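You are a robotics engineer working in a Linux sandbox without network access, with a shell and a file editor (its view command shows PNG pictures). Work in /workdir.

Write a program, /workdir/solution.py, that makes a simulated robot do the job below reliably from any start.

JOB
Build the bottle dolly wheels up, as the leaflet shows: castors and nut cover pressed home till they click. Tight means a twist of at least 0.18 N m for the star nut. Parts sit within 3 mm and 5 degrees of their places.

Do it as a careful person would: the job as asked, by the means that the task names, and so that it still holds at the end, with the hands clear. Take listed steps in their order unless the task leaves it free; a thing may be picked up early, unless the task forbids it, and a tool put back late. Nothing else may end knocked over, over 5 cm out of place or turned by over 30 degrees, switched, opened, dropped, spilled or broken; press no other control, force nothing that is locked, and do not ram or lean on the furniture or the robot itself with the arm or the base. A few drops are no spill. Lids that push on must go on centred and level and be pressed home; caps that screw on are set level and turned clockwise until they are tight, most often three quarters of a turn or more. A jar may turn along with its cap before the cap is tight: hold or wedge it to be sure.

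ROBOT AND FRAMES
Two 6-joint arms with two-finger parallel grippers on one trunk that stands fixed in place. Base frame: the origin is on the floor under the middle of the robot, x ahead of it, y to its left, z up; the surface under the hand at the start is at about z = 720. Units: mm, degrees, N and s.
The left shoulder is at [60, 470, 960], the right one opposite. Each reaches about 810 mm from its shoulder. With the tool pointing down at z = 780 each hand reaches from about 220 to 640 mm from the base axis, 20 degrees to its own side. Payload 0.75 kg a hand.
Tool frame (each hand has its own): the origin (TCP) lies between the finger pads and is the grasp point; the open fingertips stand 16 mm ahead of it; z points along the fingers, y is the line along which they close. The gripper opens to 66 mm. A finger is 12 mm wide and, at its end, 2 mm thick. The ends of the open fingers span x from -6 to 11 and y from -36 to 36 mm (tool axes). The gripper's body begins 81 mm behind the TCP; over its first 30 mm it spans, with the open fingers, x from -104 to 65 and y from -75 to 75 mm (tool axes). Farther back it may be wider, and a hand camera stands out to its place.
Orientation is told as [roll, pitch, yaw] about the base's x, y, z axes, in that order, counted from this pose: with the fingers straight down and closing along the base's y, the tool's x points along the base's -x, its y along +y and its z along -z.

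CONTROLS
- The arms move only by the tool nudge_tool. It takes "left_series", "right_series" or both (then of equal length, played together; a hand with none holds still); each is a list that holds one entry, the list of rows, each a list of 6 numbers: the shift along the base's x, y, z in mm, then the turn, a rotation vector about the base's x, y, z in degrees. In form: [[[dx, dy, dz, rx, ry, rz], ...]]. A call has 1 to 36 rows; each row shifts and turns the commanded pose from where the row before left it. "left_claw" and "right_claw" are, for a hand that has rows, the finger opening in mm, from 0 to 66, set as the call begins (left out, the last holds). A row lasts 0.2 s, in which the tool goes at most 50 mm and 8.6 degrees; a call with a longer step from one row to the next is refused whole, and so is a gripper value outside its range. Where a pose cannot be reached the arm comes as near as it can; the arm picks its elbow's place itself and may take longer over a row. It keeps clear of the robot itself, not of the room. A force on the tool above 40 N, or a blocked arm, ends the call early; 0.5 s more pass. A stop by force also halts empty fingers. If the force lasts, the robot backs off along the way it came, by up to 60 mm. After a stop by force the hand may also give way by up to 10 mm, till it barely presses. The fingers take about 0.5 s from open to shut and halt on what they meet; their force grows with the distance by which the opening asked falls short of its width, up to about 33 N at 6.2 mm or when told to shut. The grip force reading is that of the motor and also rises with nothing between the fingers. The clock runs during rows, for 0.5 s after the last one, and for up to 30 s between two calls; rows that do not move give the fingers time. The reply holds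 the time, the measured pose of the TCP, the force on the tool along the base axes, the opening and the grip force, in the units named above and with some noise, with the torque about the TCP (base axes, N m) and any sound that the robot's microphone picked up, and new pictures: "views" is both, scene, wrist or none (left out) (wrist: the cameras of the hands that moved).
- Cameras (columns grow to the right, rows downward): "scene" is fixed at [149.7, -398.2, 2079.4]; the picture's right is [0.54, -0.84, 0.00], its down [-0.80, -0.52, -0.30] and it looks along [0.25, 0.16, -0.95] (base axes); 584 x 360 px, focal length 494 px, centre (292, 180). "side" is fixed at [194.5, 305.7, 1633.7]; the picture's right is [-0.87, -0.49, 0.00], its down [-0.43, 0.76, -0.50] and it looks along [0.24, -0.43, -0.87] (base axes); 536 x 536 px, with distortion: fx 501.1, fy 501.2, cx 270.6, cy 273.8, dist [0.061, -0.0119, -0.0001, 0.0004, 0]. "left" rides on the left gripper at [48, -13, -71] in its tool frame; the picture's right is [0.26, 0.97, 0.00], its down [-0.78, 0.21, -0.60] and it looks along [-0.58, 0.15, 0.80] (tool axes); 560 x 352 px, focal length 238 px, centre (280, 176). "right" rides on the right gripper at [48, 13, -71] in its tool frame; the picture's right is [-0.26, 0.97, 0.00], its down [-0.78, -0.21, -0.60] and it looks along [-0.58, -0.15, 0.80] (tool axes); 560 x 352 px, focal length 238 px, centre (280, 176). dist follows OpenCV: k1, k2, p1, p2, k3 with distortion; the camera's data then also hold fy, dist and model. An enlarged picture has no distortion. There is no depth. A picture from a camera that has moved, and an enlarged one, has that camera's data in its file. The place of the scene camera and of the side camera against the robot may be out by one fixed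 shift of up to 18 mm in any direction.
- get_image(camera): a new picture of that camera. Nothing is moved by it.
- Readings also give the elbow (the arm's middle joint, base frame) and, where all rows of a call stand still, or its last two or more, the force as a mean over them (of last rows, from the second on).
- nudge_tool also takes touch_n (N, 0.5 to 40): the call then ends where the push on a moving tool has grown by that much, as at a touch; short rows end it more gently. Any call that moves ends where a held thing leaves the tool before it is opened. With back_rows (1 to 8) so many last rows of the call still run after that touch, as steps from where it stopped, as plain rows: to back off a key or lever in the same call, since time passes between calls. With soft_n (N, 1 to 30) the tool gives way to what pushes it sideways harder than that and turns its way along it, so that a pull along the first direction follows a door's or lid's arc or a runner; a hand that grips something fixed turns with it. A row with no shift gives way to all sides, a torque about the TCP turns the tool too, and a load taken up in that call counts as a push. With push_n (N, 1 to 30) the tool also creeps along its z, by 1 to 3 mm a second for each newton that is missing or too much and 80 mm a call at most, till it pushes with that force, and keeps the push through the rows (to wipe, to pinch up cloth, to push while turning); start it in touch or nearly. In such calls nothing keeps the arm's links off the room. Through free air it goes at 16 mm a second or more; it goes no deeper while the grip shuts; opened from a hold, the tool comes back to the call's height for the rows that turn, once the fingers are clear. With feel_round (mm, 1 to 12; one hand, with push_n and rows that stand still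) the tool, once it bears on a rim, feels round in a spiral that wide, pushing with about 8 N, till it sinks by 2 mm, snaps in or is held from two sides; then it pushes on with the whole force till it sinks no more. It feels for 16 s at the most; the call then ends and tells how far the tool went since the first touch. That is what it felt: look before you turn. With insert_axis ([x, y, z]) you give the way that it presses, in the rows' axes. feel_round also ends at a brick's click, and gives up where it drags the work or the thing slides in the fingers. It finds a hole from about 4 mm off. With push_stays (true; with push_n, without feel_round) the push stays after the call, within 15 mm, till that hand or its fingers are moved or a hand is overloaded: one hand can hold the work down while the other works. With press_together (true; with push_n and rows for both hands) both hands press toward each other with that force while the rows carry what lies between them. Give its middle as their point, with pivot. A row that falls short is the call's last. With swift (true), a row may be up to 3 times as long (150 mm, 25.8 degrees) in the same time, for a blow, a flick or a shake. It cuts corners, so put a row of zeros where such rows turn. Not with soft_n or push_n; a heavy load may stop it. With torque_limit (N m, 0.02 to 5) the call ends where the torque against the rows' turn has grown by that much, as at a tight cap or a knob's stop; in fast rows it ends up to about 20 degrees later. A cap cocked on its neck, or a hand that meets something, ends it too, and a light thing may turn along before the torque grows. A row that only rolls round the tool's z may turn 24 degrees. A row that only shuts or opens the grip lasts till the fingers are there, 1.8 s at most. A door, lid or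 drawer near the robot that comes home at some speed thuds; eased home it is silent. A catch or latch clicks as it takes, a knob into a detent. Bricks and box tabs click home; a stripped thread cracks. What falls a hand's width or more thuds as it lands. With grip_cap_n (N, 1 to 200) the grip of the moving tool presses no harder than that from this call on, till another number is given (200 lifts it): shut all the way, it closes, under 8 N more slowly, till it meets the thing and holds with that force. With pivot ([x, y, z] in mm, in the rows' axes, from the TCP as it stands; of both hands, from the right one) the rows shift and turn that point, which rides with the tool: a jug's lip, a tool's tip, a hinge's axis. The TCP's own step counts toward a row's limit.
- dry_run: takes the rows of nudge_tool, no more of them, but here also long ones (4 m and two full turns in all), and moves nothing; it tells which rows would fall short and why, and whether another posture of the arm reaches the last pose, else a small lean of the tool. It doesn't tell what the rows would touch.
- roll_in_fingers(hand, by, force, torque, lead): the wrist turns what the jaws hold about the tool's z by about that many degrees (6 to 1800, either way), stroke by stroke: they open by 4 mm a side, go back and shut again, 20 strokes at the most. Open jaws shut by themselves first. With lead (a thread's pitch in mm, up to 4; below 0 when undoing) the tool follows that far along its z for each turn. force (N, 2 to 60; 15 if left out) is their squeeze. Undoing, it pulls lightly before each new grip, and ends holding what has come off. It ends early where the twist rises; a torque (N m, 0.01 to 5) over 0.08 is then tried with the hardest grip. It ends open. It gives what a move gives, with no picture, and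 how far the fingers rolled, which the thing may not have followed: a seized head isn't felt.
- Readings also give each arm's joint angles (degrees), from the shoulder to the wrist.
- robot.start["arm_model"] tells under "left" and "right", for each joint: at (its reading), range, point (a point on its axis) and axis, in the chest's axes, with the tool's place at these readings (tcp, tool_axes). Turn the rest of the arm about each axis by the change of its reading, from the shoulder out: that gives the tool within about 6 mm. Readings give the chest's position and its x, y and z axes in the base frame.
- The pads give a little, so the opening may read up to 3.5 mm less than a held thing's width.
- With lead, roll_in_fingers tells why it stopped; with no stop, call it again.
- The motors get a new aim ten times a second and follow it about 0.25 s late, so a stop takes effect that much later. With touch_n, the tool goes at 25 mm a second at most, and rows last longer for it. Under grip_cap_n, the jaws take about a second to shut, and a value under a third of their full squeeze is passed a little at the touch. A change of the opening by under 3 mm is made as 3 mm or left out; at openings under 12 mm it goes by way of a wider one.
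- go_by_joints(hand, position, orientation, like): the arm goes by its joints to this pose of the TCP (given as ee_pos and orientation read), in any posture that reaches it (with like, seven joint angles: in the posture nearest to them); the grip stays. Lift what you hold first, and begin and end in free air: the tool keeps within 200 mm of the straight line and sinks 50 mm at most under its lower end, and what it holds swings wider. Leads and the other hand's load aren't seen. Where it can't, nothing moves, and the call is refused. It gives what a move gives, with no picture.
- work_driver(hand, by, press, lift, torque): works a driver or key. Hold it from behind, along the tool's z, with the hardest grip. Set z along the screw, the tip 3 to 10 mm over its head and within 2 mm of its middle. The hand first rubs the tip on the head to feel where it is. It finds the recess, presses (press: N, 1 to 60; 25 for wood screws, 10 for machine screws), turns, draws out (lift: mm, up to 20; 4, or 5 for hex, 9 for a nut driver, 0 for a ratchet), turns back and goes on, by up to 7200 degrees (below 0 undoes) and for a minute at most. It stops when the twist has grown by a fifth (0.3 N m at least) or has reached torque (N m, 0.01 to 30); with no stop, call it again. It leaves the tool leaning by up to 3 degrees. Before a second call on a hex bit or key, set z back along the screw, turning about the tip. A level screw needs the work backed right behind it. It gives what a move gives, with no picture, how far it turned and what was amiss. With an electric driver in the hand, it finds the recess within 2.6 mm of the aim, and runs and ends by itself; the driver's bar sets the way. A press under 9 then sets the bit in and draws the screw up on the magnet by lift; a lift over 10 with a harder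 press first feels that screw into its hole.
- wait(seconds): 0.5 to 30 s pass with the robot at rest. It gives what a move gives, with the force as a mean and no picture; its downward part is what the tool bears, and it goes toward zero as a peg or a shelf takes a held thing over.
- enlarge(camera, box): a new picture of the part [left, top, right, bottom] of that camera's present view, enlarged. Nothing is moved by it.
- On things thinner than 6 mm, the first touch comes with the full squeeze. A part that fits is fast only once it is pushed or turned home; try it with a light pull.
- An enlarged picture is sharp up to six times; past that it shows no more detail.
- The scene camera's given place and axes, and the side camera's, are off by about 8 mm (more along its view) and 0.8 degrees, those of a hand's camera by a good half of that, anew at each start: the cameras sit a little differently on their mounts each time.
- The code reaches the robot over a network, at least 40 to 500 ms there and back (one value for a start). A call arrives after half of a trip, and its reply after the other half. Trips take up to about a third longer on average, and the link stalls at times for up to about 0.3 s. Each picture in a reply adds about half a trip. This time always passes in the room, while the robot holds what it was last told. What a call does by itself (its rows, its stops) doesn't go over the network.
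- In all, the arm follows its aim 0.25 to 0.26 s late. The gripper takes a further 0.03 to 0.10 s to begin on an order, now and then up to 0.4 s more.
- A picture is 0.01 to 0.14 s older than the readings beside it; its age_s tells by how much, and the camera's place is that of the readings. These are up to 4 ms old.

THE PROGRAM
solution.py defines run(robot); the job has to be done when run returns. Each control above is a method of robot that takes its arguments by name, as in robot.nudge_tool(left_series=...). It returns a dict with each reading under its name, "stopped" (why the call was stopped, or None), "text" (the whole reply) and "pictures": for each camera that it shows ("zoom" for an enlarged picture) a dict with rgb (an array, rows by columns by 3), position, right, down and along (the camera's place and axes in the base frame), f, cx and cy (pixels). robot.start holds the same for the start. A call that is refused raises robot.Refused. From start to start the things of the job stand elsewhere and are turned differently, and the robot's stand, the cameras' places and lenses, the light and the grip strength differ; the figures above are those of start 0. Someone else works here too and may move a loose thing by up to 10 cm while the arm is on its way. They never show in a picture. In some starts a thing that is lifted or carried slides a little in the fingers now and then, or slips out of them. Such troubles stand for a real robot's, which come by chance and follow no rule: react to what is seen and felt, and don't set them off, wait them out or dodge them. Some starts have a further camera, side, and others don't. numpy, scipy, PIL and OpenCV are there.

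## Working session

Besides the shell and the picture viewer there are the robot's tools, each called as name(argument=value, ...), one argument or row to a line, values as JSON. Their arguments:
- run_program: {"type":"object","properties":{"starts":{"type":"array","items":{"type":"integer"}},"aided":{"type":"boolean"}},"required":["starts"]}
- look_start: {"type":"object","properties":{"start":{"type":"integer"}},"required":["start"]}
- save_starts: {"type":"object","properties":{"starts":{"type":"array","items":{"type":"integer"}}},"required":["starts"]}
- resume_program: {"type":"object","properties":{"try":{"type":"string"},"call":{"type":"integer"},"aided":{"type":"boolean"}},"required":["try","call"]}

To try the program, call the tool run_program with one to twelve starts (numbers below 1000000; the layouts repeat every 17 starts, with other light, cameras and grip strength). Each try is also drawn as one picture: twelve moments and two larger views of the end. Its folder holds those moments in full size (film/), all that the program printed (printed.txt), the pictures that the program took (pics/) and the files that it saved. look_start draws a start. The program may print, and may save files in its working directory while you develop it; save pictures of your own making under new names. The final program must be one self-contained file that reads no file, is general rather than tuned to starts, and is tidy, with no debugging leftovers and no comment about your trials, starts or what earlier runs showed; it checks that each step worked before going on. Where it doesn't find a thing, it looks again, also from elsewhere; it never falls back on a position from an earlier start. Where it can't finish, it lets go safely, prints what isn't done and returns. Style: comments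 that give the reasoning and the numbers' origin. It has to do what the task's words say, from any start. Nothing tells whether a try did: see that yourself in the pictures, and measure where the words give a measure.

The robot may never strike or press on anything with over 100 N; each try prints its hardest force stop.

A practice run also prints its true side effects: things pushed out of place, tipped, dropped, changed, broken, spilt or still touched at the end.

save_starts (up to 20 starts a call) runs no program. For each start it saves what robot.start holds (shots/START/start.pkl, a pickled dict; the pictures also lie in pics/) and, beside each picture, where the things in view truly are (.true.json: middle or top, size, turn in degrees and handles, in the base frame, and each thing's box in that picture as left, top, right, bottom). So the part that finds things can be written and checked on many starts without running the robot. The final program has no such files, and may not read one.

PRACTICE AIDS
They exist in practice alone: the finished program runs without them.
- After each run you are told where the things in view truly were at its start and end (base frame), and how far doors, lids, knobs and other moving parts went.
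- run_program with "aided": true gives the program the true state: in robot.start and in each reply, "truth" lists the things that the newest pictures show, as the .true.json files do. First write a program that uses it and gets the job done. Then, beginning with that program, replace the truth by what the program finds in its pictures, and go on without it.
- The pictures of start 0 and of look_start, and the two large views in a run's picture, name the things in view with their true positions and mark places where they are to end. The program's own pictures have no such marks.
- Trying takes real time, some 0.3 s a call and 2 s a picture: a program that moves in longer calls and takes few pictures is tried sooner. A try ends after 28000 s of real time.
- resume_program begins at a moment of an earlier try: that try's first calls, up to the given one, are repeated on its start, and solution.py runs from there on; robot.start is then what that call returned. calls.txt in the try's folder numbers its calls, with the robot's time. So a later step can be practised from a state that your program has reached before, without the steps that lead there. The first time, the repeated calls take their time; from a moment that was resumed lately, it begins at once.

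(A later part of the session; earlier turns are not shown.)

run_program(
  starts=[170,172,173,174,176,179,180,181,182,183,185,186],
)

```text
start 170: the program ran to its end; ended at 1217 s after 735 calls; force stops 0; side effects: none; picture: runs/061_start170/film.png
truly, at the start (base frame, mm): dolly hub middle [528.0, -112.0, 745.0], turned -108.0 degrees; dolly arm middle [408.0, 231.0, 736.0], turned -97.0 degrees; dolly arm middle [464.0, 225.0, 736.0], turned -97.0 degrees; dolly arm middle [520.0, 218.0, 736.0], turned -97.0 degrees; dolly arm middle [575.0, 212.0, 736.0], turned -97.0 degrees; dolly arm middle [631.0, 205.0, 736.0], turned -97.0 degrees; clamp plate middle [430.0, -355.0, 731.0], turned -90.0 degrees; star nut middle [395.0, -455.0, 734.0], turned -90.0 degrees; nut cover middle [465.0, -455.0, 729.0], turned -90.0 degrees; castor middle [543.0, -333.0, 755.0], turned 0.0 degrees; castor middle [530.0, -545.0, 734.0], turned -107.0 degrees; castor middle [543.0, -457.0, 755.0], turned 0.0 degrees; castor middle [693.0, -314.0, 734.0], turned -131.0 degrees; castor middle [640.0, -463.0, 755.0], turned 155.0 degrees; first castor wheel middle [550.0, -333.0, 778.0], turned to -0.0 degrees (shut 0.0, open 360.0); third castor wheel middle [550.0, -457.0, 778.0], turned to 0.0 degrees (shut 0.0, open 360.0)
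truly, at the end (base frame, mm): dolly hub middle [462.0, -78.0, 745.0], turned -150.0 degrees; dolly arm middle [506.0, -155.0, 733.0], turned -61.0 degrees; dolly arm middle [471.0, 10.0, 733.0], turned 85.0 degrees; dolly arm middle [549.0, -59.0, 733.0], turned 12.0 degrees; dolly arm middle [403.0, -144.0, 733.0], turned -131.0 degrees; dolly arm middle [381.0, -41.0, 733.0], turned 155.0 degrees; clamp plate middle [462.0, -78.0, 754.0], turned 40.0 degrees; star nut middle [462.0, -78.0, 772.0], turned 65.0 degrees; nut cover middle [462.0, -78.0, 783.0], turned 12.0 degrees; castor middle [369.0, -184.0, 759.0], turned -131.0 degrees; castor middle [334.0, -19.0, 759.0], turned 154.0 degrees; castor middle [599.0, -48.0, 759.0], turned 13.0 degrees; castor middle [475.0, 62.0, 759.0], turned 83.0 degrees; castor middle [532.0, -200.0, 759.0], turned -58.0 degrees
truly, parts that move: first castor wheel turns from 0 (shut) to 360 (open) degrees: -0 at the start, -0.1 to -0 on the way, -0.1 at the end; third castor wheel turns from 0 (shut) to 360 (open) degrees: 0 at the start, -0.2 to 0 on the way, -0.2 at the end; second castor wheel turns from 0 (shut) to 360 (open) degrees: 0 at the start, -1.7 to 0 on the way, -1.7 at the end; fourth castor wheel turns from 0 (shut) to 360 (open) degrees: -18.9 at the start, -19.1 to -18.9 on the way, -19.1 at the end; right pink door pivot pin slides from 0 (shut) to 8 (open) mm: -0 at the start, -0 to -0 on the way, -0 at the end; fifth castor wheel turns from 0 (shut) to 360 (open) degrees: -0.1 at the start, -0.1 to -0.1 on the way, -0.1 at the end
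The dolly is built.

start 172: the program ran to its end; ended at 1191 s after 780 calls; force stops 0; side effects: none; picture: runs/061_start172/film.png
truly, at the start (base frame, mm): dolly hub middle [412.0, -33.0, 745.0], turned 179.0 degrees; dolly arm middle [266.0, 270.0, 736.0], turned -89.0 degrees; dolly arm middle [322.0, 271.0, 736.0], turned -89.0 degrees; dolly arm middle [378.0, 272.0, 736.0], turned -89.0 degrees; dolly arm middle [434.0, 273.0, 736.0], turned -89.0 degrees; dolly arm middle [490.0, 275.0, 736.0], turned -89.0 degrees; clamp plate middle [280.0, -305.0, 731.0], turned -90.0 degrees; star nut middle [227.0, -404.0, 734.0], turned 84.0 degrees; nut cover middle [315.0, -405.0, 729.0], turned -90.0 degrees; castor middle [388.0, -214.0, 734.0], turned -117.0 degrees; castor middle [393.0, -345.0, 755.0], turned 0.0 degrees; castor middle [495.0, -225.0, 737.0], turned -102.0 degrees; castor middle [463.0, -314.0, 755.0], turned 0.0 degrees; castor middle [463.0, -376.0, 755.0], turned 0.0 degrees; second castor wheel middle [400.0, -345.0, 778.0], turned to -0.0 degrees (shut 0.0, open 360.0); fourth castor wheel middle [470.0, -314.0, 778.0], turned to -0.0 degrees (shut 0.0, open 360.0)
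truly, at the end (base frame, mm): dolly hub middle [367.0, -8.0, 745.0], turned 19.0 degrees; dolly arm middle [278.0, -11.0, 733.0], turned -178.0 degrees; dolly arm middle [338.0, 76.0, 733.0], turned 109.0 degrees; dolly arm middle [437.0, 47.0, 733.0], turned 39.0 degrees; dolly arm middle [342.0, -93.0, 733.0], turned -106.0 degrees; dolly arm middle [440.0, -59.0, 733.0], turned -34.0 degrees; clamp plate middle [367.0, -7.0, 754.0], turned -38.0 degrees; star nut middle [367.0, -8.0, 772.0], turned -79.0 degrees; nut cover middle [367.0, -8.0, 783.0], turned -58.0 degrees; castor middle [478.0, 79.0, 759.0], turned 37.0 degrees; castor middle [328.0, -143.0, 759.0], turned -106.0 degrees; castor middle [321.0, 125.0, 759.0], turned 108.0 degrees; castor middle [483.0, -88.0, 759.0], turned -31.0 degrees; castor middle [226.0, -12.0, 759.0], turned -178.0 degrees; cabinet top panel middle [284.0, -865.0, 740.0], turned -94.0 degrees; loose right pink cabinet door middle [642.0, 677.0, 855.0], turned 132.0 degrees
truly, parts that move: second castor wheel turns from 0 (shut) to 360 (open) degrees: -0 at the start, -0 to -0 on the way, 0 at the end; fourth castor wheel turns from 0 (shut) to 360 (open) degrees: -0 at the start, -0 to -0 on the way, -0 at the end; third castor wheel turns from 0 (shut) to 360 (open) degrees: -2.9 at the start, -4.9 to -2.3 on the way, -4.9 at the end; first castor wheel turns from 0 (shut) to 360 (open) degrees: 0 at the start, 0 to 5.2 on the way, 5.2 at the end; fifth castor wheel turns from 0 (shut) to 360 (open) degrees: 0 at the start, -0.1 to 0 on the way, -0.1 at the end
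The dolly is built.

start 173: the program ran to its end; ended at 1474 s after 815 calls; force stops 0; side effects: none; picture: runs/061_start173/film.png
truly, at the start (base frame, mm): dolly hub middle [405.0, -58.0, 745.0], turned 77.0 degrees; dolly arm middle [285.0, 234.0, 736.0], turned -86.0 degrees; dolly arm middle [341.0, 238.0, 736.0], turned -86.0 degrees; dolly arm middle [397.0, 242.0, 736.0], turned -86.0 degrees; dolly arm middle [452.0, 247.0, 736.0], turned -86.0 degrees; dolly arm middle [508.0, 251.0, 736.0], turned -86.0 degrees; clamp plate middle [309.0, -308.0, 731.0], turned -8.0 degrees; star nut middle [295.0, -405.0, 734.0], turned -90.0 degrees; nut cover middle [365.0, -405.0, 729.0], turned -90.0 degrees; castor middle [394.0, -324.0, 738.0], turned -34.0 degrees; castor middle [593.0, -304.0, 735.0], turned 114.0 degrees; castor middle [328.0, -495.0, 734.0], turned 141.0 degrees; castor middle [563.0, -226.0, 736.0], turned 137.0 degrees; castor middle [541.0, -418.0, 755.0], turned 154.0 degrees; fifth castor wheel middle [537.0, -415.0, 778.0], turned to -0.4 degrees (shut 0.0, open 360.0); first castor wheel middle [387.0, -347.0, 738.0], turned to 0.0 degrees (shut 0.0, open 360.0)
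truly, at the end (base frame, mm): dolly hub middle [377.0, -30.0, 745.0], turned 100.0 degrees; dolly arm middle [457.0, -68.0, 733.0], turned -24.0 degrees; dolly arm middle [364.0, -118.0, 733.0], turned -99.0 degrees; dolly arm middle [438.0, 34.0, 733.0], turned 47.0 degrees; dolly arm middle [290.0, -47.0, 733.0], turned -169.0 degrees; dolly arm middle [334.0, 47.0, 733.0], turned 119.0 degrees; clamp plate middle [377.0, -31.0, 754.0], turned 174.0 degrees; star nut middle [377.0, -30.0, 772.0], turned -119.0 degrees; nut cover middle [377.0, -30.0, 783.0], turned 142.0 degrees; castor middle [473.0, 72.0, 759.0], turned 46.0 degrees; castor middle [239.0, -57.0, 759.0], turned -169.0 degrees; castor middle [356.0, -169.0, 759.0], turned -99.0 degrees; castor middle [505.0, -89.0, 759.0], turned -23.0 degrees; castor middle [309.0, 92.0, 759.0], turned 119.0 degrees; cabinet top panel middle [334.0, -865.0, 740.0], turned -94.0 degrees
truly, parts that move: fifth castor wheel turns from 0 (shut) to 360 (open) degrees: -0.4 at the start, -0.4 to 22.1 on the way, 21.8 at the end; first castor wheel turns from 0 (shut) to 360 (open) degrees: 0 at the start, -3.1 to 0 on the way, -2.6 at the end; third castor wheel turns from 0 (shut) to 360 (open) degrees: -4.2 at the start, -4.2 to -3.8 on the way, -3.8 at the end; fourth castor wheel turns from 0 (shut) to 360 (open) degrees: 3.1 at the start, 2.8 to 3.1 on the way, 2.8 at the end; second castor wheel turns from 0 (shut) to 360 (open) degrees: 23.4 at the start, 21.4 to 23.4 on the way, 23.2 at the end
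The dolly is built.

start 174: the program ran to its end; ended at 1246 s after 793 calls; force stops 0; side effects: none; picture: runs/061_start174/film.png
truly, at the start (base frame, mm): dolly hub middle [422.0, -16.0, 745.0], turned -73.0 degrees; dolly arm middle [308.0, 286.0, 736.0], turned -94.0 degrees; dolly arm middle [364.0, 282.0, 736.0], turned -94.0 degrees; dolly arm middle [420.0, 278.0, 736.0], turned -94.0 degrees; dolly arm middle [476.0, 275.0, 736.0], turned -94.0 degrees; dolly arm middle [532.0, 271.0, 736.0], turned -94.0 degrees; clamp plate middle [306.0, -299.0, 731.0], turned -126.0 degrees; star nut middle [293.0, -427.0, 734.0], turned -177.0 degrees; nut cover middle [349.0, -409.0, 729.0], turned -89.0 degrees; castor middle [538.0, -228.0, 742.0], turned 120.0 degrees; castor middle [426.0, -347.0, 755.0], turned 1.0 degrees; castor middle [528.0, -513.0, 735.0], turned -163.0 degrees; castor middle [525.0, -315.0, 753.0], turned -180.0 degrees; castor middle [563.0, -360.0, 736.0], turned -52.0 degrees; second castor wheel middle [433.0, -347.0, 778.0], turned to -0.0 degrees (shut 0.0, open 360.0); fourth castor wheel middle [513.0, -317.0, 773.0], turned to -0.0 degrees (shut 0.0, open 360.0)
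truly, at the end (base frame, mm): dolly hub middle [361.0, -7.0, 745.0], turned 89.0 degrees; dolly arm middle [273.0, -5.0, 733.0], turned 178.0 degrees; dolly arm middle [336.0, 78.0, 733.0], turned 106.0 degrees; dolly arm middle [433.0, 46.0, 733.0], turned 37.0 degrees; dolly arm middle [433.0, -59.0, 733.0], turned -36.0 degrees; dolly arm middle [332.0, -90.0, 733.0], turned -110.0 degrees; clamp plate middle [362.0, -7.0, 754.0], turned -107.0 degrees; star nut middle [361.0, -7.0, 772.0], turned -38.0 degrees; nut cover middle [361.0, -7.0, 783.0], turned -46.0 degrees; castor middle [475.0, 77.0, 759.0], turned 36.0 degrees; castor middle [314.0, -139.0, 759.0], turned -110.0 degrees; castor middle [321.0, 128.0, 759.0], turned 106.0 degrees; castor middle [475.0, -90.0, 759.0], turned -35.0 degrees; castor middle [221.0, -4.0, 759.0], turned 179.0 degrees; cabinet top panel middle [334.0, -865.0, 740.0], turned -94.0 degrees
truly, parts that move: second castor wheel turns from 0 (shut) to 360 (open) degrees: -0 at the start, -0 to -0 on the way, 0 at the end; fourth castor wheel turns from 0 (shut) to 360 (open) degrees: -0 at the start, -0 to 0.2 on the way, 0.2 at the end; third castor wheel turns from 0 (shut) to 360 (open) degrees: 2.9 at the start, 2.9 to 3.1 on the way, 3.1 at the end; first castor wheel turns from 0 (shut) to 360 (open) degrees: -6.5 at the start, -15.4 to -6.5 on the way, -14.9 at the end; fifth castor wheel turns from 0 (shut) to 360 (open) degrees: -28.4 at the start, -28.8 to -28.4 on the way, -28.8 at the end
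The dolly is built.

start 176: the program ran to its end; ended at 1148 s after 725 calls; force stops 0; side effects: none; picture: runs/061_start176/film.png
truly, at the start (base frame, mm): dolly hub middle [393.0, -65.0, 745.0], turned 80.0 degrees; dolly arm middle [250.0, 179.0, 736.0], turned -76.0 degrees; dolly arm middle [304.0, 193.0, 736.0], turned -76.0 degrees; dolly arm middle [359.0, 207.0, 736.0], turned -76.0 degrees; dolly arm middle [413.0, 220.0, 736.0], turned -76.0 degrees; dolly arm middle [467.0, 234.0, 736.0], turned -76.0 degrees; clamp plate middle [277.0, -301.0, 731.0], turned -48.0 degrees; star nut middle [238.0, -412.0, 734.0], turned -90.0 degrees; nut cover middle [308.0, -412.0, 729.0], turned -90.0 degrees; castor middle [385.0, -290.0, 755.0], turned 0.0 degrees; castor middle [385.0, -352.0, 755.0], turned 0.0 degrees; castor middle [519.0, -270.0, 741.0], turned 50.0 degrees; castor middle [521.0, -376.0, 738.0], turned -36.0 degrees; castor middle [455.0, -383.0, 755.0], turned 0.0 degrees; fifth castor wheel middle [463.0, -383.0, 778.0], turned to -0.0 degrees (shut 0.0, open 360.0); second castor wheel middle [393.0, -352.0, 778.0], turned to -0.0 degrees (shut 0.0, open 360.0)
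truly, at the end (base frame, mm): dolly hub middle [368.0, -72.0, 745.0], turned -172.0 degrees; dolly arm middle [306.0, -9.0, 733.0], turned 134.0 degrees; dolly arm middle [409.0, 6.0, 733.0], turned 62.0 degrees; dolly arm middle [455.0, -88.0, 733.0], turned -10.0 degrees; dolly arm middle [382.0, -160.0, 733.0], turned -80.0 degrees; dolly arm middle [289.0, -113.0, 733.0], turned -152.0 degrees; clamp plate middle [368.0, -73.0, 754.0], turned -44.0 degrees; star nut middle [368.0, -72.0, 772.0], turned 59.0 degrees; nut cover middle [368.0, -72.0, 783.0], turned -89.0 degrees; castor middle [390.0, -211.0, 759.0], turned -80.0 degrees; castor middle [506.0, -97.0, 759.0], turned -10.0 degrees; castor middle [434.0, 52.0, 759.0], turned 60.0 degrees; castor middle [270.0, 29.0, 759.0], turned 134.0 degrees; castor middle [243.0, -137.0, 759.0], turned -153.0 degrees; cabinet top panel middle [284.0, -865.0, 740.0], turned -94.0 degrees; loose right pink cabinet door middle [642.0, 677.0, 855.0], turned 132.0 degrees
truly, parts that move: fifth castor wheel turns from 0 (shut) to 360 (open) degrees: -0 at the start, -0 to -0 on the way, 0 at the end; second castor wheel turns from 0 (shut) to 360 (open) degrees: -0 at the start, -0.6 to -0 on the way, -0.6 at the end; first castor wheel turns from 0 (shut) to 360 (open) degrees: 0 at the start, 0 to 0 on the way, -0 at the end; third castor wheel turns from 0 (shut) to 360 (open) degrees: -18.3 at the start, -18.3 to -5.2 on the way, -13.7 at the end; fourth castor wheel turns from 0 (shut) to 360 (open) degrees: -37.6 at the start, -39.8 to -35 on the way, -39.8 at the end
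The dolly is built.

start 179: the program ran to its end; ended at 1337 s after 735 calls; force stops 0; side effects: none; picture: runs/061_start179/film.png
truly, at the start (base frame, mm): dolly hub middle [562.0, -89.0, 745.0], turned -49.0 degrees; dolly arm middle [428.0, 228.0, 736.0], turned -84.0 degrees; dolly arm middle [484.0, 234.0, 736.0], turned -84.0 degrees; dolly arm middle [540.0, 239.0, 736.0], turned -84.0 degrees; dolly arm middle [595.0, 245.0, 736.0], turned -84.0 degrees; dolly arm middle [651.0, 250.0, 736.0], turned -84.0 degrees; clamp plate middle [430.0, -319.0, 731.0], turned -95.0 degrees; star nut middle [383.0, -429.0, 734.0], turned -16.0 degrees; nut cover middle [457.0, -437.0, 729.0], turned 34.0 degrees; castor middle [544.0, -307.0, 755.0], turned -5.0 degrees; castor middle [539.0, -369.0, 755.0], turned -5.0 degrees; castor middle [534.0, -430.0, 755.0], turned -5.0 degrees; castor middle [660.0, -312.0, 747.0], turned 178.0 degrees; castor middle [606.0, -406.0, 755.0], turned -5.0 degrees; second castor wheel middle [546.0, -369.0, 778.0], turned to 0.0 degrees (shut 0.0, open 360.0); third castor wheel middle [541.0, -431.0, 778.0], turned to 0.0 degrees (shut 0.0, open 360.0)
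truly, at the end (base frame, mm): dolly hub middle [450.0, -58.0, 745.0], turned -154.0 degrees; dolly arm middle [488.0, -138.0, 733.0], turned -65.0 degrees; dolly arm middle [464.0, 30.0, 733.0], turned 82.0 degrees; dolly arm middle [537.0, -45.0, 733.0], turned 9.0 degrees; dolly arm middle [386.0, -120.0, 733.0], turned -136.0 degrees; dolly arm middle [371.0, -17.0, 733.0], turned 153.0 degrees; clamp plate middle [450.0, -58.0, 754.0], turned 42.0 degrees; star nut middle [450.0, -58.0, 772.0], turned 126.0 degrees; nut cover middle [450.0, -58.0, 783.0], turned 115.0 degrees; castor middle [349.0, -156.0, 759.0], turned -137.0 degrees; castor middle [510.0, -185.0, 759.0], turned -64.0 degrees; castor middle [325.0, 7.0, 759.0], turned 152.0 degrees; castor middle [471.0, 81.0, 759.0], turned 81.0 degrees; castor middle [589.0, -37.0, 759.0], turned 11.0 degrees; cabinet top panel middle [434.0, -865.0, 740.0], turned -94.0 degrees
truly, parts that move: second castor wheel turns from 0 (shut) to 360 (open) degrees: 0 at the start, 0 to 0 on the way, 0 at the end; third castor wheel turns from 0 (shut) to 360 (open) degrees: 0 at the start, 0 to 0 on the way, 0 at the end; first castor wheel turns from 0 (shut) to 360 (open) degrees: -0 at the start, -0 to -0 on the way, 0 at the end; fourth castor wheel turns from 0 (shut) to 360 (open) degrees: -7 at the start, -7 to 9.6 on the way, 9.6 at the end; fifth castor wheel turns from 0 (shut) to 360 (open) degrees: -0 at the start, -0.1 to -0 on the way, -0.1 at the end
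The dolly is built.

start 180: the program ran to its end; ended at 1545 s after 821 calls; force stops 0; side effects: none; picture: runs/061_start180/film.png
truly, at the start (base frame, mm): dolly hub middle [444.0, -104.0, 745.0], turned 32.0 degrees; dolly arm middle [381.0, 135.0, 736.0], turned -81.0 degrees; dolly arm middle [436.0, 143.0, 736.0], turned -81.0 degrees; dolly arm middle [492.0, 152.0, 736.0], turned -81.0 degrees; dolly arm middle [547.0, 160.0, 736.0], turned -81.0 degrees; dolly arm middle [602.0, 169.0, 736.0], turned -81.0 degrees; clamp plate middle [380.0, -405.0, 731.0], turned -90.0 degrees; star nut middle [345.0, -505.0, 734.0], turned -90.0 degrees; nut cover middle [413.0, -492.0, 729.0], turned 71.0 degrees; castor middle [493.0, -383.0, 755.0], turned 0.0 degrees; castor middle [424.0, -309.0, 734.0], turned -113.0 degrees; castor middle [489.0, -586.0, 734.0], turned 52.0 degrees; castor middle [654.0, -367.0, 734.0], turned 13.0 degrees; castor middle [563.0, -476.0, 755.0], turned 0.0 degrees; first castor wheel middle [500.0, -383.0, 778.0], turned to 0.0 degrees (shut 0.0, open 360.0); second castor wheel middle [401.0, -307.0, 734.0], turned to 0.0 degrees (shut 0.0, open 360.0)
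truly, at the end (base frame, mm): dolly hub middle [456.0, -121.0, 745.0], turned -139.0 degrees; dolly arm middle [448.0, -33.0, 733.0], turned 96.0 degrees; dolly arm middle [513.0, -189.0, 733.0], turned -50.0 degrees; dolly arm middle [538.0, -87.0, 733.0], turned 23.0 degrees; dolly arm middle [369.0, -101.0, 733.0], turned 167.0 degrees; dolly arm middle [411.0, -198.0, 733.0], turned -120.0 degrees; clamp plate middle [456.0, -121.0, 754.0], turned 58.0 degrees; star nut middle [456.0, -121.0, 772.0], turned -132.0 degrees; nut cover middle [456.0, -121.0, 783.0], turned -153.0 degrees; castor middle [547.0, -228.0, 759.0], turned -50.0 degrees; castor middle [443.0, 19.0, 759.0], turned 94.0 degrees; castor middle [385.0, -243.0, 759.0], turned -119.0 degrees; castor middle [319.0, -89.0, 759.0], turned 165.0 degrees; castor middle [585.0, -67.0, 759.0], turned 25.0 degrees
truly, parts that move: first castor wheel turns from 0 (shut) to 360 (open) degrees: 0 at the start, 0 to 0 on the way, 0 at the end; second castor wheel turns from 0 (shut) to 360 (open) degrees: 0 at the start, 0 to 0.4 on the way, 0.4 at the end; third castor wheel turns from 0 (shut) to 360 (open) degrees: 0 at the start, 0 to 0.1 on the way, 0.1 at the end; fifth castor wheel turns from 0 (shut) to 360 (open) degrees: -0 at the start, -0 to -0 on the way, -0 at the end; fourth castor wheel turns from 0 (shut) to 360 (open) degrees: -30 at the start, -30 to -29.2 on the way, -29.2 at the end
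The dolly is built.

start 181: the program ran to its end; ended at 1223 s after 780 calls; force stops 0; side effects: none; picture: runs/061_start181/film.png
truly, at the start (base frame, mm): dolly hub middle [529.0, 5.0, 745.0], turned -128.0 degrees; dolly arm middle [400.0, 242.0, 736.0], turned -91.0 degrees; dolly arm middle [456.0, 241.0, 736.0], turned -91.0 degrees; dolly arm middle [512.0, 240.0, 736.0], turned -91.0 degrees; dolly arm middle [568.0, 239.0, 736.0], turned -91.0 degrees; dolly arm middle [624.0, 238.0, 736.0], turned -91.0 degrees; clamp plate middle [397.0, -300.0, 731.0], turned -90.0 degrees; star nut middle [363.0, -401.0, 734.0], turned -90.0 degrees; nut cover middle [432.0, -400.0, 729.0], turned -90.0 degrees; castor middle [509.0, -278.0, 755.0], turned 0.0 degrees; castor middle [510.0, -340.0, 755.0], turned 0.0 degrees; castor middle [510.0, -402.0, 755.0], turned 0.0 degrees; castor middle [579.0, -308.0, 755.0], turned 0.0 degrees; castor middle [638.0, -365.0, 739.0], turned 18.0 degrees; first castor wheel middle [517.0, -277.0, 778.0], turned to 0.0 degrees (shut 0.0, open 360.0); second castor wheel middle [517.0, -339.0, 778.0], turned to 0.0 degrees (shut 0.0, open 360.0)
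truly, at the end (base frame, mm): dolly hub middle [429.0, -52.0, 745.0], turned 111.0 degrees; dolly arm middle [346.0, -85.0, 733.0], turned -158.0 degrees; dolly arm middle [372.0, 16.0, 733.0], turned 130.0 degrees; dolly arm middle [476.0, 22.0, 733.0], turned 58.0 degrees; dolly arm middle [514.0, -75.0, 733.0], turned -15.0 degrees; dolly arm middle [432.0, -141.0, 733.0], turned -88.0 degrees; clamp plate middle [429.0, -52.0, 754.0], turned 73.0 degrees; star nut middle [429.0, -52.0, 772.0], turned -155.0 degrees; nut cover middle [429.0, -52.0, 783.0], turned 83.0 degrees; castor middle [564.0, -89.0, 759.0], turned -15.0 degrees; castor middle [298.0, -104.0, 759.0], turned -158.0 degrees; castor middle [504.0, 66.0, 759.0], turned 58.0 degrees; castor middle [434.0, -193.0, 759.0], turned -88.0 degrees; castor middle [338.0, 55.0, 759.0], turned 133.0 degrees; cabinet top panel middle [434.0, -865.0, 740.0], turned -94.0 degrees
truly, parts that move: first castor wheel turns from 0 (shut) to 360 (open) degrees: 0 at the start, 0 to 0 on the way, 0 at the end; second castor wheel turns from 0 (shut) to 360 (open) degrees: 0 at the start, 0 to 0.8 on the way, 0.8 at the end; fourth castor wheel turns from 0 (shut) to 360 (open) degrees: 0 at the start, 0 to 0 on the way, 0 at the end; third castor wheel turns from 0 (shut) to 360 (open) degrees: -0 at the start, -0.7 to -0 on the way, -0.7 at the end; fifth castor wheel turns from 0 (shut) to 360 (open) degrees: 16.5 at the start, 16.3 to 18.5 on the way, 18.5 at the end
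The dolly is built.

start 182: the program ran to its end; ended at 1409 s after 883 calls; force stops 0; side effects: none; picture: runs/061_start182/film.png
truly, at the start (base frame, mm): dolly hub middle [290.0, -71.0, 745.0], turned -131.0 degrees; dolly arm middle [229.0, 232.0, 736.0], turned -106.0 degrees; dolly arm middle [282.0, 217.0, 736.0], turned -106.0 degrees; dolly arm middle [336.0, 201.0, 736.0], turned -106.0 degrees; dolly arm middle [390.0, 185.0, 736.0], turned -106.0 degrees; dolly arm middle [444.0, 170.0, 736.0], turned -106.0 degrees; clamp plate middle [234.0, -345.0, 731.0], turned -3.0 degrees; star nut middle [195.0, -455.0, 734.0], turned -90.0 degrees; nut cover middle [271.0, -430.0, 729.0], turned -60.0 degrees; castor middle [343.0, -333.0, 755.0], turned 0.0 degrees; castor middle [477.0, -456.0, 737.0], turned 157.0 degrees; castor middle [343.0, -457.0, 755.0], turned 0.0 degrees; castor middle [451.0, -307.0, 745.0], turned -50.0 degrees; castor middle [413.0, -426.0, 755.0], turned 0.0 degrees; fifth castor wheel middle [420.0, -426.0, 778.0], turned to -0.0 degrees (shut 0.0, open 360.0); first castor wheel middle [350.0, -333.0, 778.0], turned to -0.0 degrees (shut 0.0, open 360.0)
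truly, at the end (base frame, mm): dolly hub middle [365.0, -88.0, 745.0], turned 117.0 degrees; dolly arm middle [303.0, -25.0, 733.0], turned 135.0 degrees; dolly arm middle [287.0, -129.0, 733.0], turned -152.0 degrees; dolly arm middle [453.0, -101.0, 733.0], turned -8.0 degrees; dolly arm middle [405.0, -8.0, 733.0], turned 64.0 degrees; dolly arm middle [379.0, -176.0, 733.0], turned -81.0 degrees; clamp plate middle [366.0, -88.0, 754.0], turned 88.0 degrees; star nut middle [365.0, -88.0, 772.0], turned -88.0 degrees; nut cover middle [365.0, -88.0, 782.0], turned 29.0 degrees; castor middle [266.0, 11.0, 759.0], turned 135.0 degrees; castor middle [241.0, -154.0, 759.0], turned -151.0 degrees; castor middle [387.0, -227.0, 759.0], turned -84.0 degrees; castor middle [427.0, 38.0, 759.0], turned 64.0 degrees; castor middle [504.0, -109.0, 759.0], turned -8.0 degrees; loose right pink cabinet door middle [592.0, 627.0, 855.0], turned 132.0 degrees; castor tray middle [301.0, -400.0, 732.0], turned -89.0 degrees
truly, parts that move: fifth castor wheel turns from 0 (shut) to 360 (open) degrees: -0 at the start, -0 to 0.2 on the way, 0.2 at the end; first castor wheel turns from 0 (shut) to 360 (open) degrees: -0 at the start, -0.9 to 0.1 on the way, -0.9 at the end; third castor wheel turns from 0 (shut) to 360 (open) degrees: -0 at the start, -0 to 2.5 on the way, 2.5 at the end; fourth castor wheel turns from 0 (shut) to 360 (open) degrees: -5.3 at the start, -104 to -3.9 on the way, -104 at the end; second castor wheel turns from 0 (shut) to 360 (open) degrees: -11.6 at the start, -24.1 to -11.6 on the way, -24.1 at the end
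The dolly is built.

start 183: the program ran to its end; ended at 1119 s after 721 calls; force stops 0; side effects: none; picture: runs/061_start183/film.png
truly, at the start (base frame, mm): dolly hub middle [432.0, -49.0, 745.0], turned 16.0 degrees; dolly arm middle [334.0, 228.0, 736.0], turned -82.0 degrees; dolly arm middle [389.0, 236.0, 736.0], turned -82.0 degrees; dolly arm middle [445.0, 245.0, 736.0], turned -82.0 degrees; dolly arm middle [500.0, 253.0, 736.0], turned -82.0 degrees; dolly arm middle [555.0, 261.0, 736.0], turned -82.0 degrees; clamp plate middle [327.0, -295.0, 731.0], turned -96.0 degrees; star nut middle [281.0, -391.0, 734.0], turned -96.0 degrees; nut cover middle [376.0, -421.0, 729.0], turned -105.0 degrees; castor middle [441.0, -286.0, 755.0], turned -6.0 degrees; castor middle [541.0, -206.0, 734.0], turned -155.0 degrees; castor middle [428.0, -409.0, 755.0], turned -6.0 degrees; castor middle [579.0, -327.0, 734.0], turned 33.0 degrees; castor middle [625.0, -407.0, 735.0], turned 80.0 degrees; third castor wheel middle [435.0, -410.0, 778.0], turned to -0.0 degrees (shut 0.0, open 360.0); first castor wheel middle [448.0, -287.0, 778.0], turned to -0.0 degrees (shut 0.0, open 360.0)
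truly, at the end (base frame, mm): dolly hub middle [385.0, -39.0, 745.0], turned -112.0 degrees; dolly arm middle [299.0, -59.0, 733.0], turned -167.0 degrees; dolly arm middle [338.0, 37.0, 733.0], turned 122.0 degrees; dolly arm middle [380.0, -127.0, 733.0], turned -93.0 degrees; dolly arm middle [468.0, -71.0, 733.0], turned -21.0 degrees; dolly arm middle [441.0, 31.0, 733.0], turned 52.0 degrees; clamp plate middle [385.0, -39.0, 754.0], turned -5.0 degrees; star nut middle [385.0, -39.0, 772.0], turned 87.0 degrees; nut cover middle [385.0, -39.0, 783.0], turned 29.0 degrees; castor middle [516.0, -89.0, 759.0], turned -19.0 degrees; castor middle [310.0, 81.0, 759.0], turned 121.0 degrees; castor middle [377.0, -179.0, 759.0], turned -95.0 degrees; castor middle [474.0, 71.0, 759.0], turned 51.0 degrees; castor middle [249.0, -71.0, 759.0], turned -166.0 degrees; cabinet top panel middle [334.0, -865.0, 740.0], turned -94.0 degrees
truly, parts that move: third castor wheel turns from 0 (shut) to 360 (open) degrees: -0 at the start, -0 to -0 on the way, 0 at the end; first castor wheel turns from 0 (shut) to 360 (open) degrees: -0 at the start, -0 to -0 on the way, 0 at the end; second castor wheel turns from 0 (shut) to 360 (open) degrees: 0 at the start, -0.5 to 0 on the way, -0.5 at the end; fourth castor wheel turns from 0 (shut) to 360 (open) degrees: -6.7 at the start, -7.9 to -6.7 on the way, -7.9 at the end; fifth castor wheel turns from 0 (shut) to 360 (open) degrees: 41.4 at the start, 41.4 to 41.6 on the way, 41.6 at the end
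The dolly is built.

start 185: the program ran to its end; ended at 1454 s after 798 calls; force stops 0; side effects: none; picture: runs/061_start185/film.png
truly, at the start (base frame, mm): dolly hub middle [389.0, -139.0, 745.0], turned -81.0 degrees; dolly arm middle [339.0, 114.0, 736.0], turned -76.0 degrees; dolly arm middle [394.0, 127.0, 736.0], turned -76.0 degrees; dolly arm middle [448.0, 141.0, 736.0], turned -76.0 degrees; dolly arm middle [503.0, 154.0, 736.0], turned -76.0 degrees; dolly arm middle [557.0, 167.0, 736.0], turned -76.0 degrees; clamp plate middle [376.0, -374.0, 731.0], turned -98.0 degrees; star nut middle [328.0, -468.0, 734.0], turned -98.0 degrees; nut cover middle [396.0, -491.0, 729.0], turned -99.0 degrees; castor middle [490.0, -367.0, 755.0], turned -8.0 degrees; castor middle [482.0, -428.0, 755.0], turned -8.0 degrees; castor middle [474.0, -490.0, 755.0], turned -8.0 degrees; castor middle [556.0, -407.0, 755.0], turned -8.0 degrees; castor middle [599.0, -528.0, 742.0], turned -85.0 degrees; second castor wheel middle [489.0, -429.0, 778.0], turned to 0.0 degrees (shut 0.0, open 360.0); third castor wheel middle [481.0, -491.0, 778.0], turned to -0.0 degrees (shut 0.0, open 360.0)
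truly, at the end (base frame, mm): dolly hub middle [411.0, -137.0, 745.0], turned -135.0 degrees; dolly arm middle [371.0, -216.0, 733.0], turned -117.0 degrees; dolly arm middle [475.0, -200.0, 733.0], turned -44.0 degrees; dolly arm middle [397.0, -50.0, 733.0], turned 99.0 degrees; dolly arm middle [491.0, -97.0, 733.0], turned 27.0 degrees; dolly arm middle [324.0, -123.0, 733.0], turned 171.0 degrees; clamp plate middle [411.0, -138.0, 754.0], turned 20.0 degrees; star nut middle [411.0, -137.0, 772.0], turned 145.0 degrees; nut cover middle [411.0, -137.0, 783.0], turned 2.0 degrees; castor middle [512.0, -236.0, 759.0], turned -43.0 degrees; castor middle [272.0, -116.0, 759.0], turned 171.0 degrees; castor middle [537.0, -73.0, 759.0], turned 28.0 degrees; castor middle [347.0, -262.0, 759.0], turned -118.0 degrees; castor middle [389.0, 1.0, 759.0], turned 98.0 degrees; castor tray middle [436.0, -424.0, 732.0], turned -97.0 degrees
truly, parts that move: second castor wheel turns from 0 (shut) to 360 (open) degrees: 0 at the start, 0 to 0 on the way, -0 at the end; third castor wheel turns from 0 (shut) to 360 (open) degrees: -0 at the start, -0 to -0 on the way, 0 at the end; first castor wheel turns from 0 (shut) to 360 (open) degrees: 0 at the start, 0 to 0 on the way, -0 at the end; fourth castor wheel turns from 0 (shut) to 360 (open) degrees: 0 at the start, 0 to 0 on the way, 0 at the end; right pink door pivot pin slides from 0 (shut) to 8 (open) mm: -0 at the start, -0 to -0 on the way, -0 at the end; fifth castor wheel turns from 0 (shut) to 360 (open) degrees: 0.4 at the start, -0.4 to 0.4 on the way, -0.4 at the end
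The dolly is built.

start 186: the program ran to its end; ended at 1226 s after 793 calls; force stops 0; side effects: none; picture: runs/061_start186/film.png
truly, at the start (base frame, mm): dolly hub middle [559.0, -48.0, 745.0], turned 154.0 degrees; dolly arm middle [389.0, 227.0, 736.0], turned -91.0 degrees; dolly arm middle [444.0, 226.0, 736.0], turned -91.0 degrees; dolly arm middle [500.0, 224.0, 736.0], turned -91.0 degrees; dolly arm middle [556.0, 223.0, 736.0], turned -91.0 degrees; dolly arm middle [612.0, 222.0, 736.0], turned -91.0 degrees; clamp plate middle [453.0, -313.0, 731.0], turned 94.0 degrees; star nut middle [395.0, -423.0, 734.0], turned -90.0 degrees; nut cover middle [494.0, -416.0, 729.0], turned 82.0 degrees; castor middle [368.0, -361.0, 739.0], turned -20.0 degrees; castor middle [542.0, -362.0, 755.0], turned 0.0 degrees; castor middle [542.0, -424.0, 755.0], turned 0.0 degrees; castor middle [674.0, -306.0, 740.0], turned -59.0 degrees; castor middle [612.0, -393.0, 755.0], turned 0.0 degrees; first castor wheel middle [367.0, -384.0, 739.0], turned to 1.3 degrees (shut 0.0, open 360.0); second castor wheel middle [549.0, -362.0, 778.0], turned to -0.0 degrees (shut 0.0, open 360.0)
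truly, at the end (base frame, mm): dolly hub middle [452.0, -60.0, 745.0], turned -151.0 degrees; dolly arm middle [494.0, -138.0, 733.0], turned -62.0 degrees; dolly arm middle [462.0, 28.0, 733.0], turned 84.0 degrees; dolly arm middle [371.0, -22.0, 733.0], turned 155.0 degrees; dolly arm middle [539.0, -43.0, 733.0], turned 11.0 degrees; dolly arm middle [392.0, -126.0, 733.0], turned -133.0 degrees; clamp plate middle [452.0, -61.0, 754.0], turned -89.0 degrees; star nut middle [452.0, -60.0, 772.0], turned -142.0 degrees; nut cover middle [452.0, -60.0, 783.0], turned -129.0 degrees; castor middle [325.0, 0.0, 759.0], turned 154.0 degrees; castor middle [518.0, -184.0, 759.0], turned -63.0 degrees; castor middle [590.0, -33.0, 759.0], turned 13.0 degrees; castor middle [467.0, 79.0, 759.0], turned 84.0 degrees; castor middle [357.0, -164.0, 759.0], turned -133.0 degrees; cabinet top panel middle [434.0, -865.0, 740.0], turned -94.0 degrees
truly, parts that move: first castor wheel turns from 0 (shut) to 360 (open) degrees: 1.3 at the start, 1.3 to 2.6 on the way, 2.3 at the end; second castor wheel turns from 0 (shut) to 360 (open) degrees: -0 at the start, -0 to -0 on the way, -0 at the end; fourth castor wheel turns from 0 (shut) to 360 (open) degrees: -14.8 at the start, -24.2 to -14 on the way, -14.4 at the end; third castor wheel turns from 0 (shut) to 360 (open) degrees: 0 at the start, 0 to 0 on the way, 0 at the end; fifth castor wheel turns from 0 (shut) to 360 (open) degrees: 0 at the start, -0.1 to 0 on the way, -0.1 at the end
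The dolly is built.
```

```bash
cd /workdir; for d in runs/061_*; do echo "== $d $(grep -c 'ENTER.*False' $d/dev.log) misses, clicks $(grep -ci 'heard.*\(snap\|click\)' $d/dev.log)"; grep 'SETBACK\|CRASH\|> \(unblock\|shove\|find_again\|drag\)\|heard.*\(thud\|crack\)' $d/dev.log | grep -v 'no grip on the arm' | cut -c1-140; done
```

```text
== runs/061_start170 0 misses, clicks 6
== runs/061_start172 1 misses, clicks 6
[25 48] SETBACK the hub was moved while the hand looked at it
== runs/061_start173 1 misses, clicks 6
[496 838] SETBACK the right hand finds no grip on the castor
== runs/061_start174 4 misses, clicks 6
[735 1138] SETBACK the right hand finds no grip on the castor
== runs/061_start176 0 misses, clicks 6
[667 1037] SETBACK the right hand finds no grip on the castor
== runs/061_start179 0 misses, clicks 6
[26 51] SETBACK the hub was moved while the hand looked at it
[84 153] SETBACK lost track of the hub
[84 153] > find_again hub
[688 1228] SETBACK lost track of the castor
[688 1228] > find_again castor
== runs/061_start180 1 misses, clicks 6
[660 1202] SETBACK the socket is too near the end of the reach for pressing
== runs/061_start181 7 misses, clicks 6
[300 447] SETBACK lost track of the arm
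[300 447] > find_again arm
[720 1121] SETBACK the right hand finds no grip on the castor
== runs/061_start182 5 misses, clicks 6
[800 1251] > unblock castor
[804 1262] SETBACK no castor can be gripped as it lies
== runs/061_start183 0 misses, clicks 6
== runs/061_start185 1 misses, clicks 6
[752 1358] SETBACK the castor was not where it had been
== runs/061_start186 1 misses, clicks 6
```

```bash
cd /workdir; python3 - <<'EOF'
import cv2,glob,numpy as np
ims=[]
for d in sorted(glob.glob('runs/061_*')):
    f=cv2.imread(d+'/film.png'); a=f[0:200,0:320].copy(); b=f[400:600,960:1280].copy()
    cv2.putText(b,d[-3:],(250,190),0,0.7,(0,255,255),2); ims.append(np.hstack([a,b]))
M=np.vstack([np.hstack(ims[i:i+2]) for i in range(0,12,2)])
cv2.imwrite('view/a.png',M)
EOF
```

```text
(no output)
```

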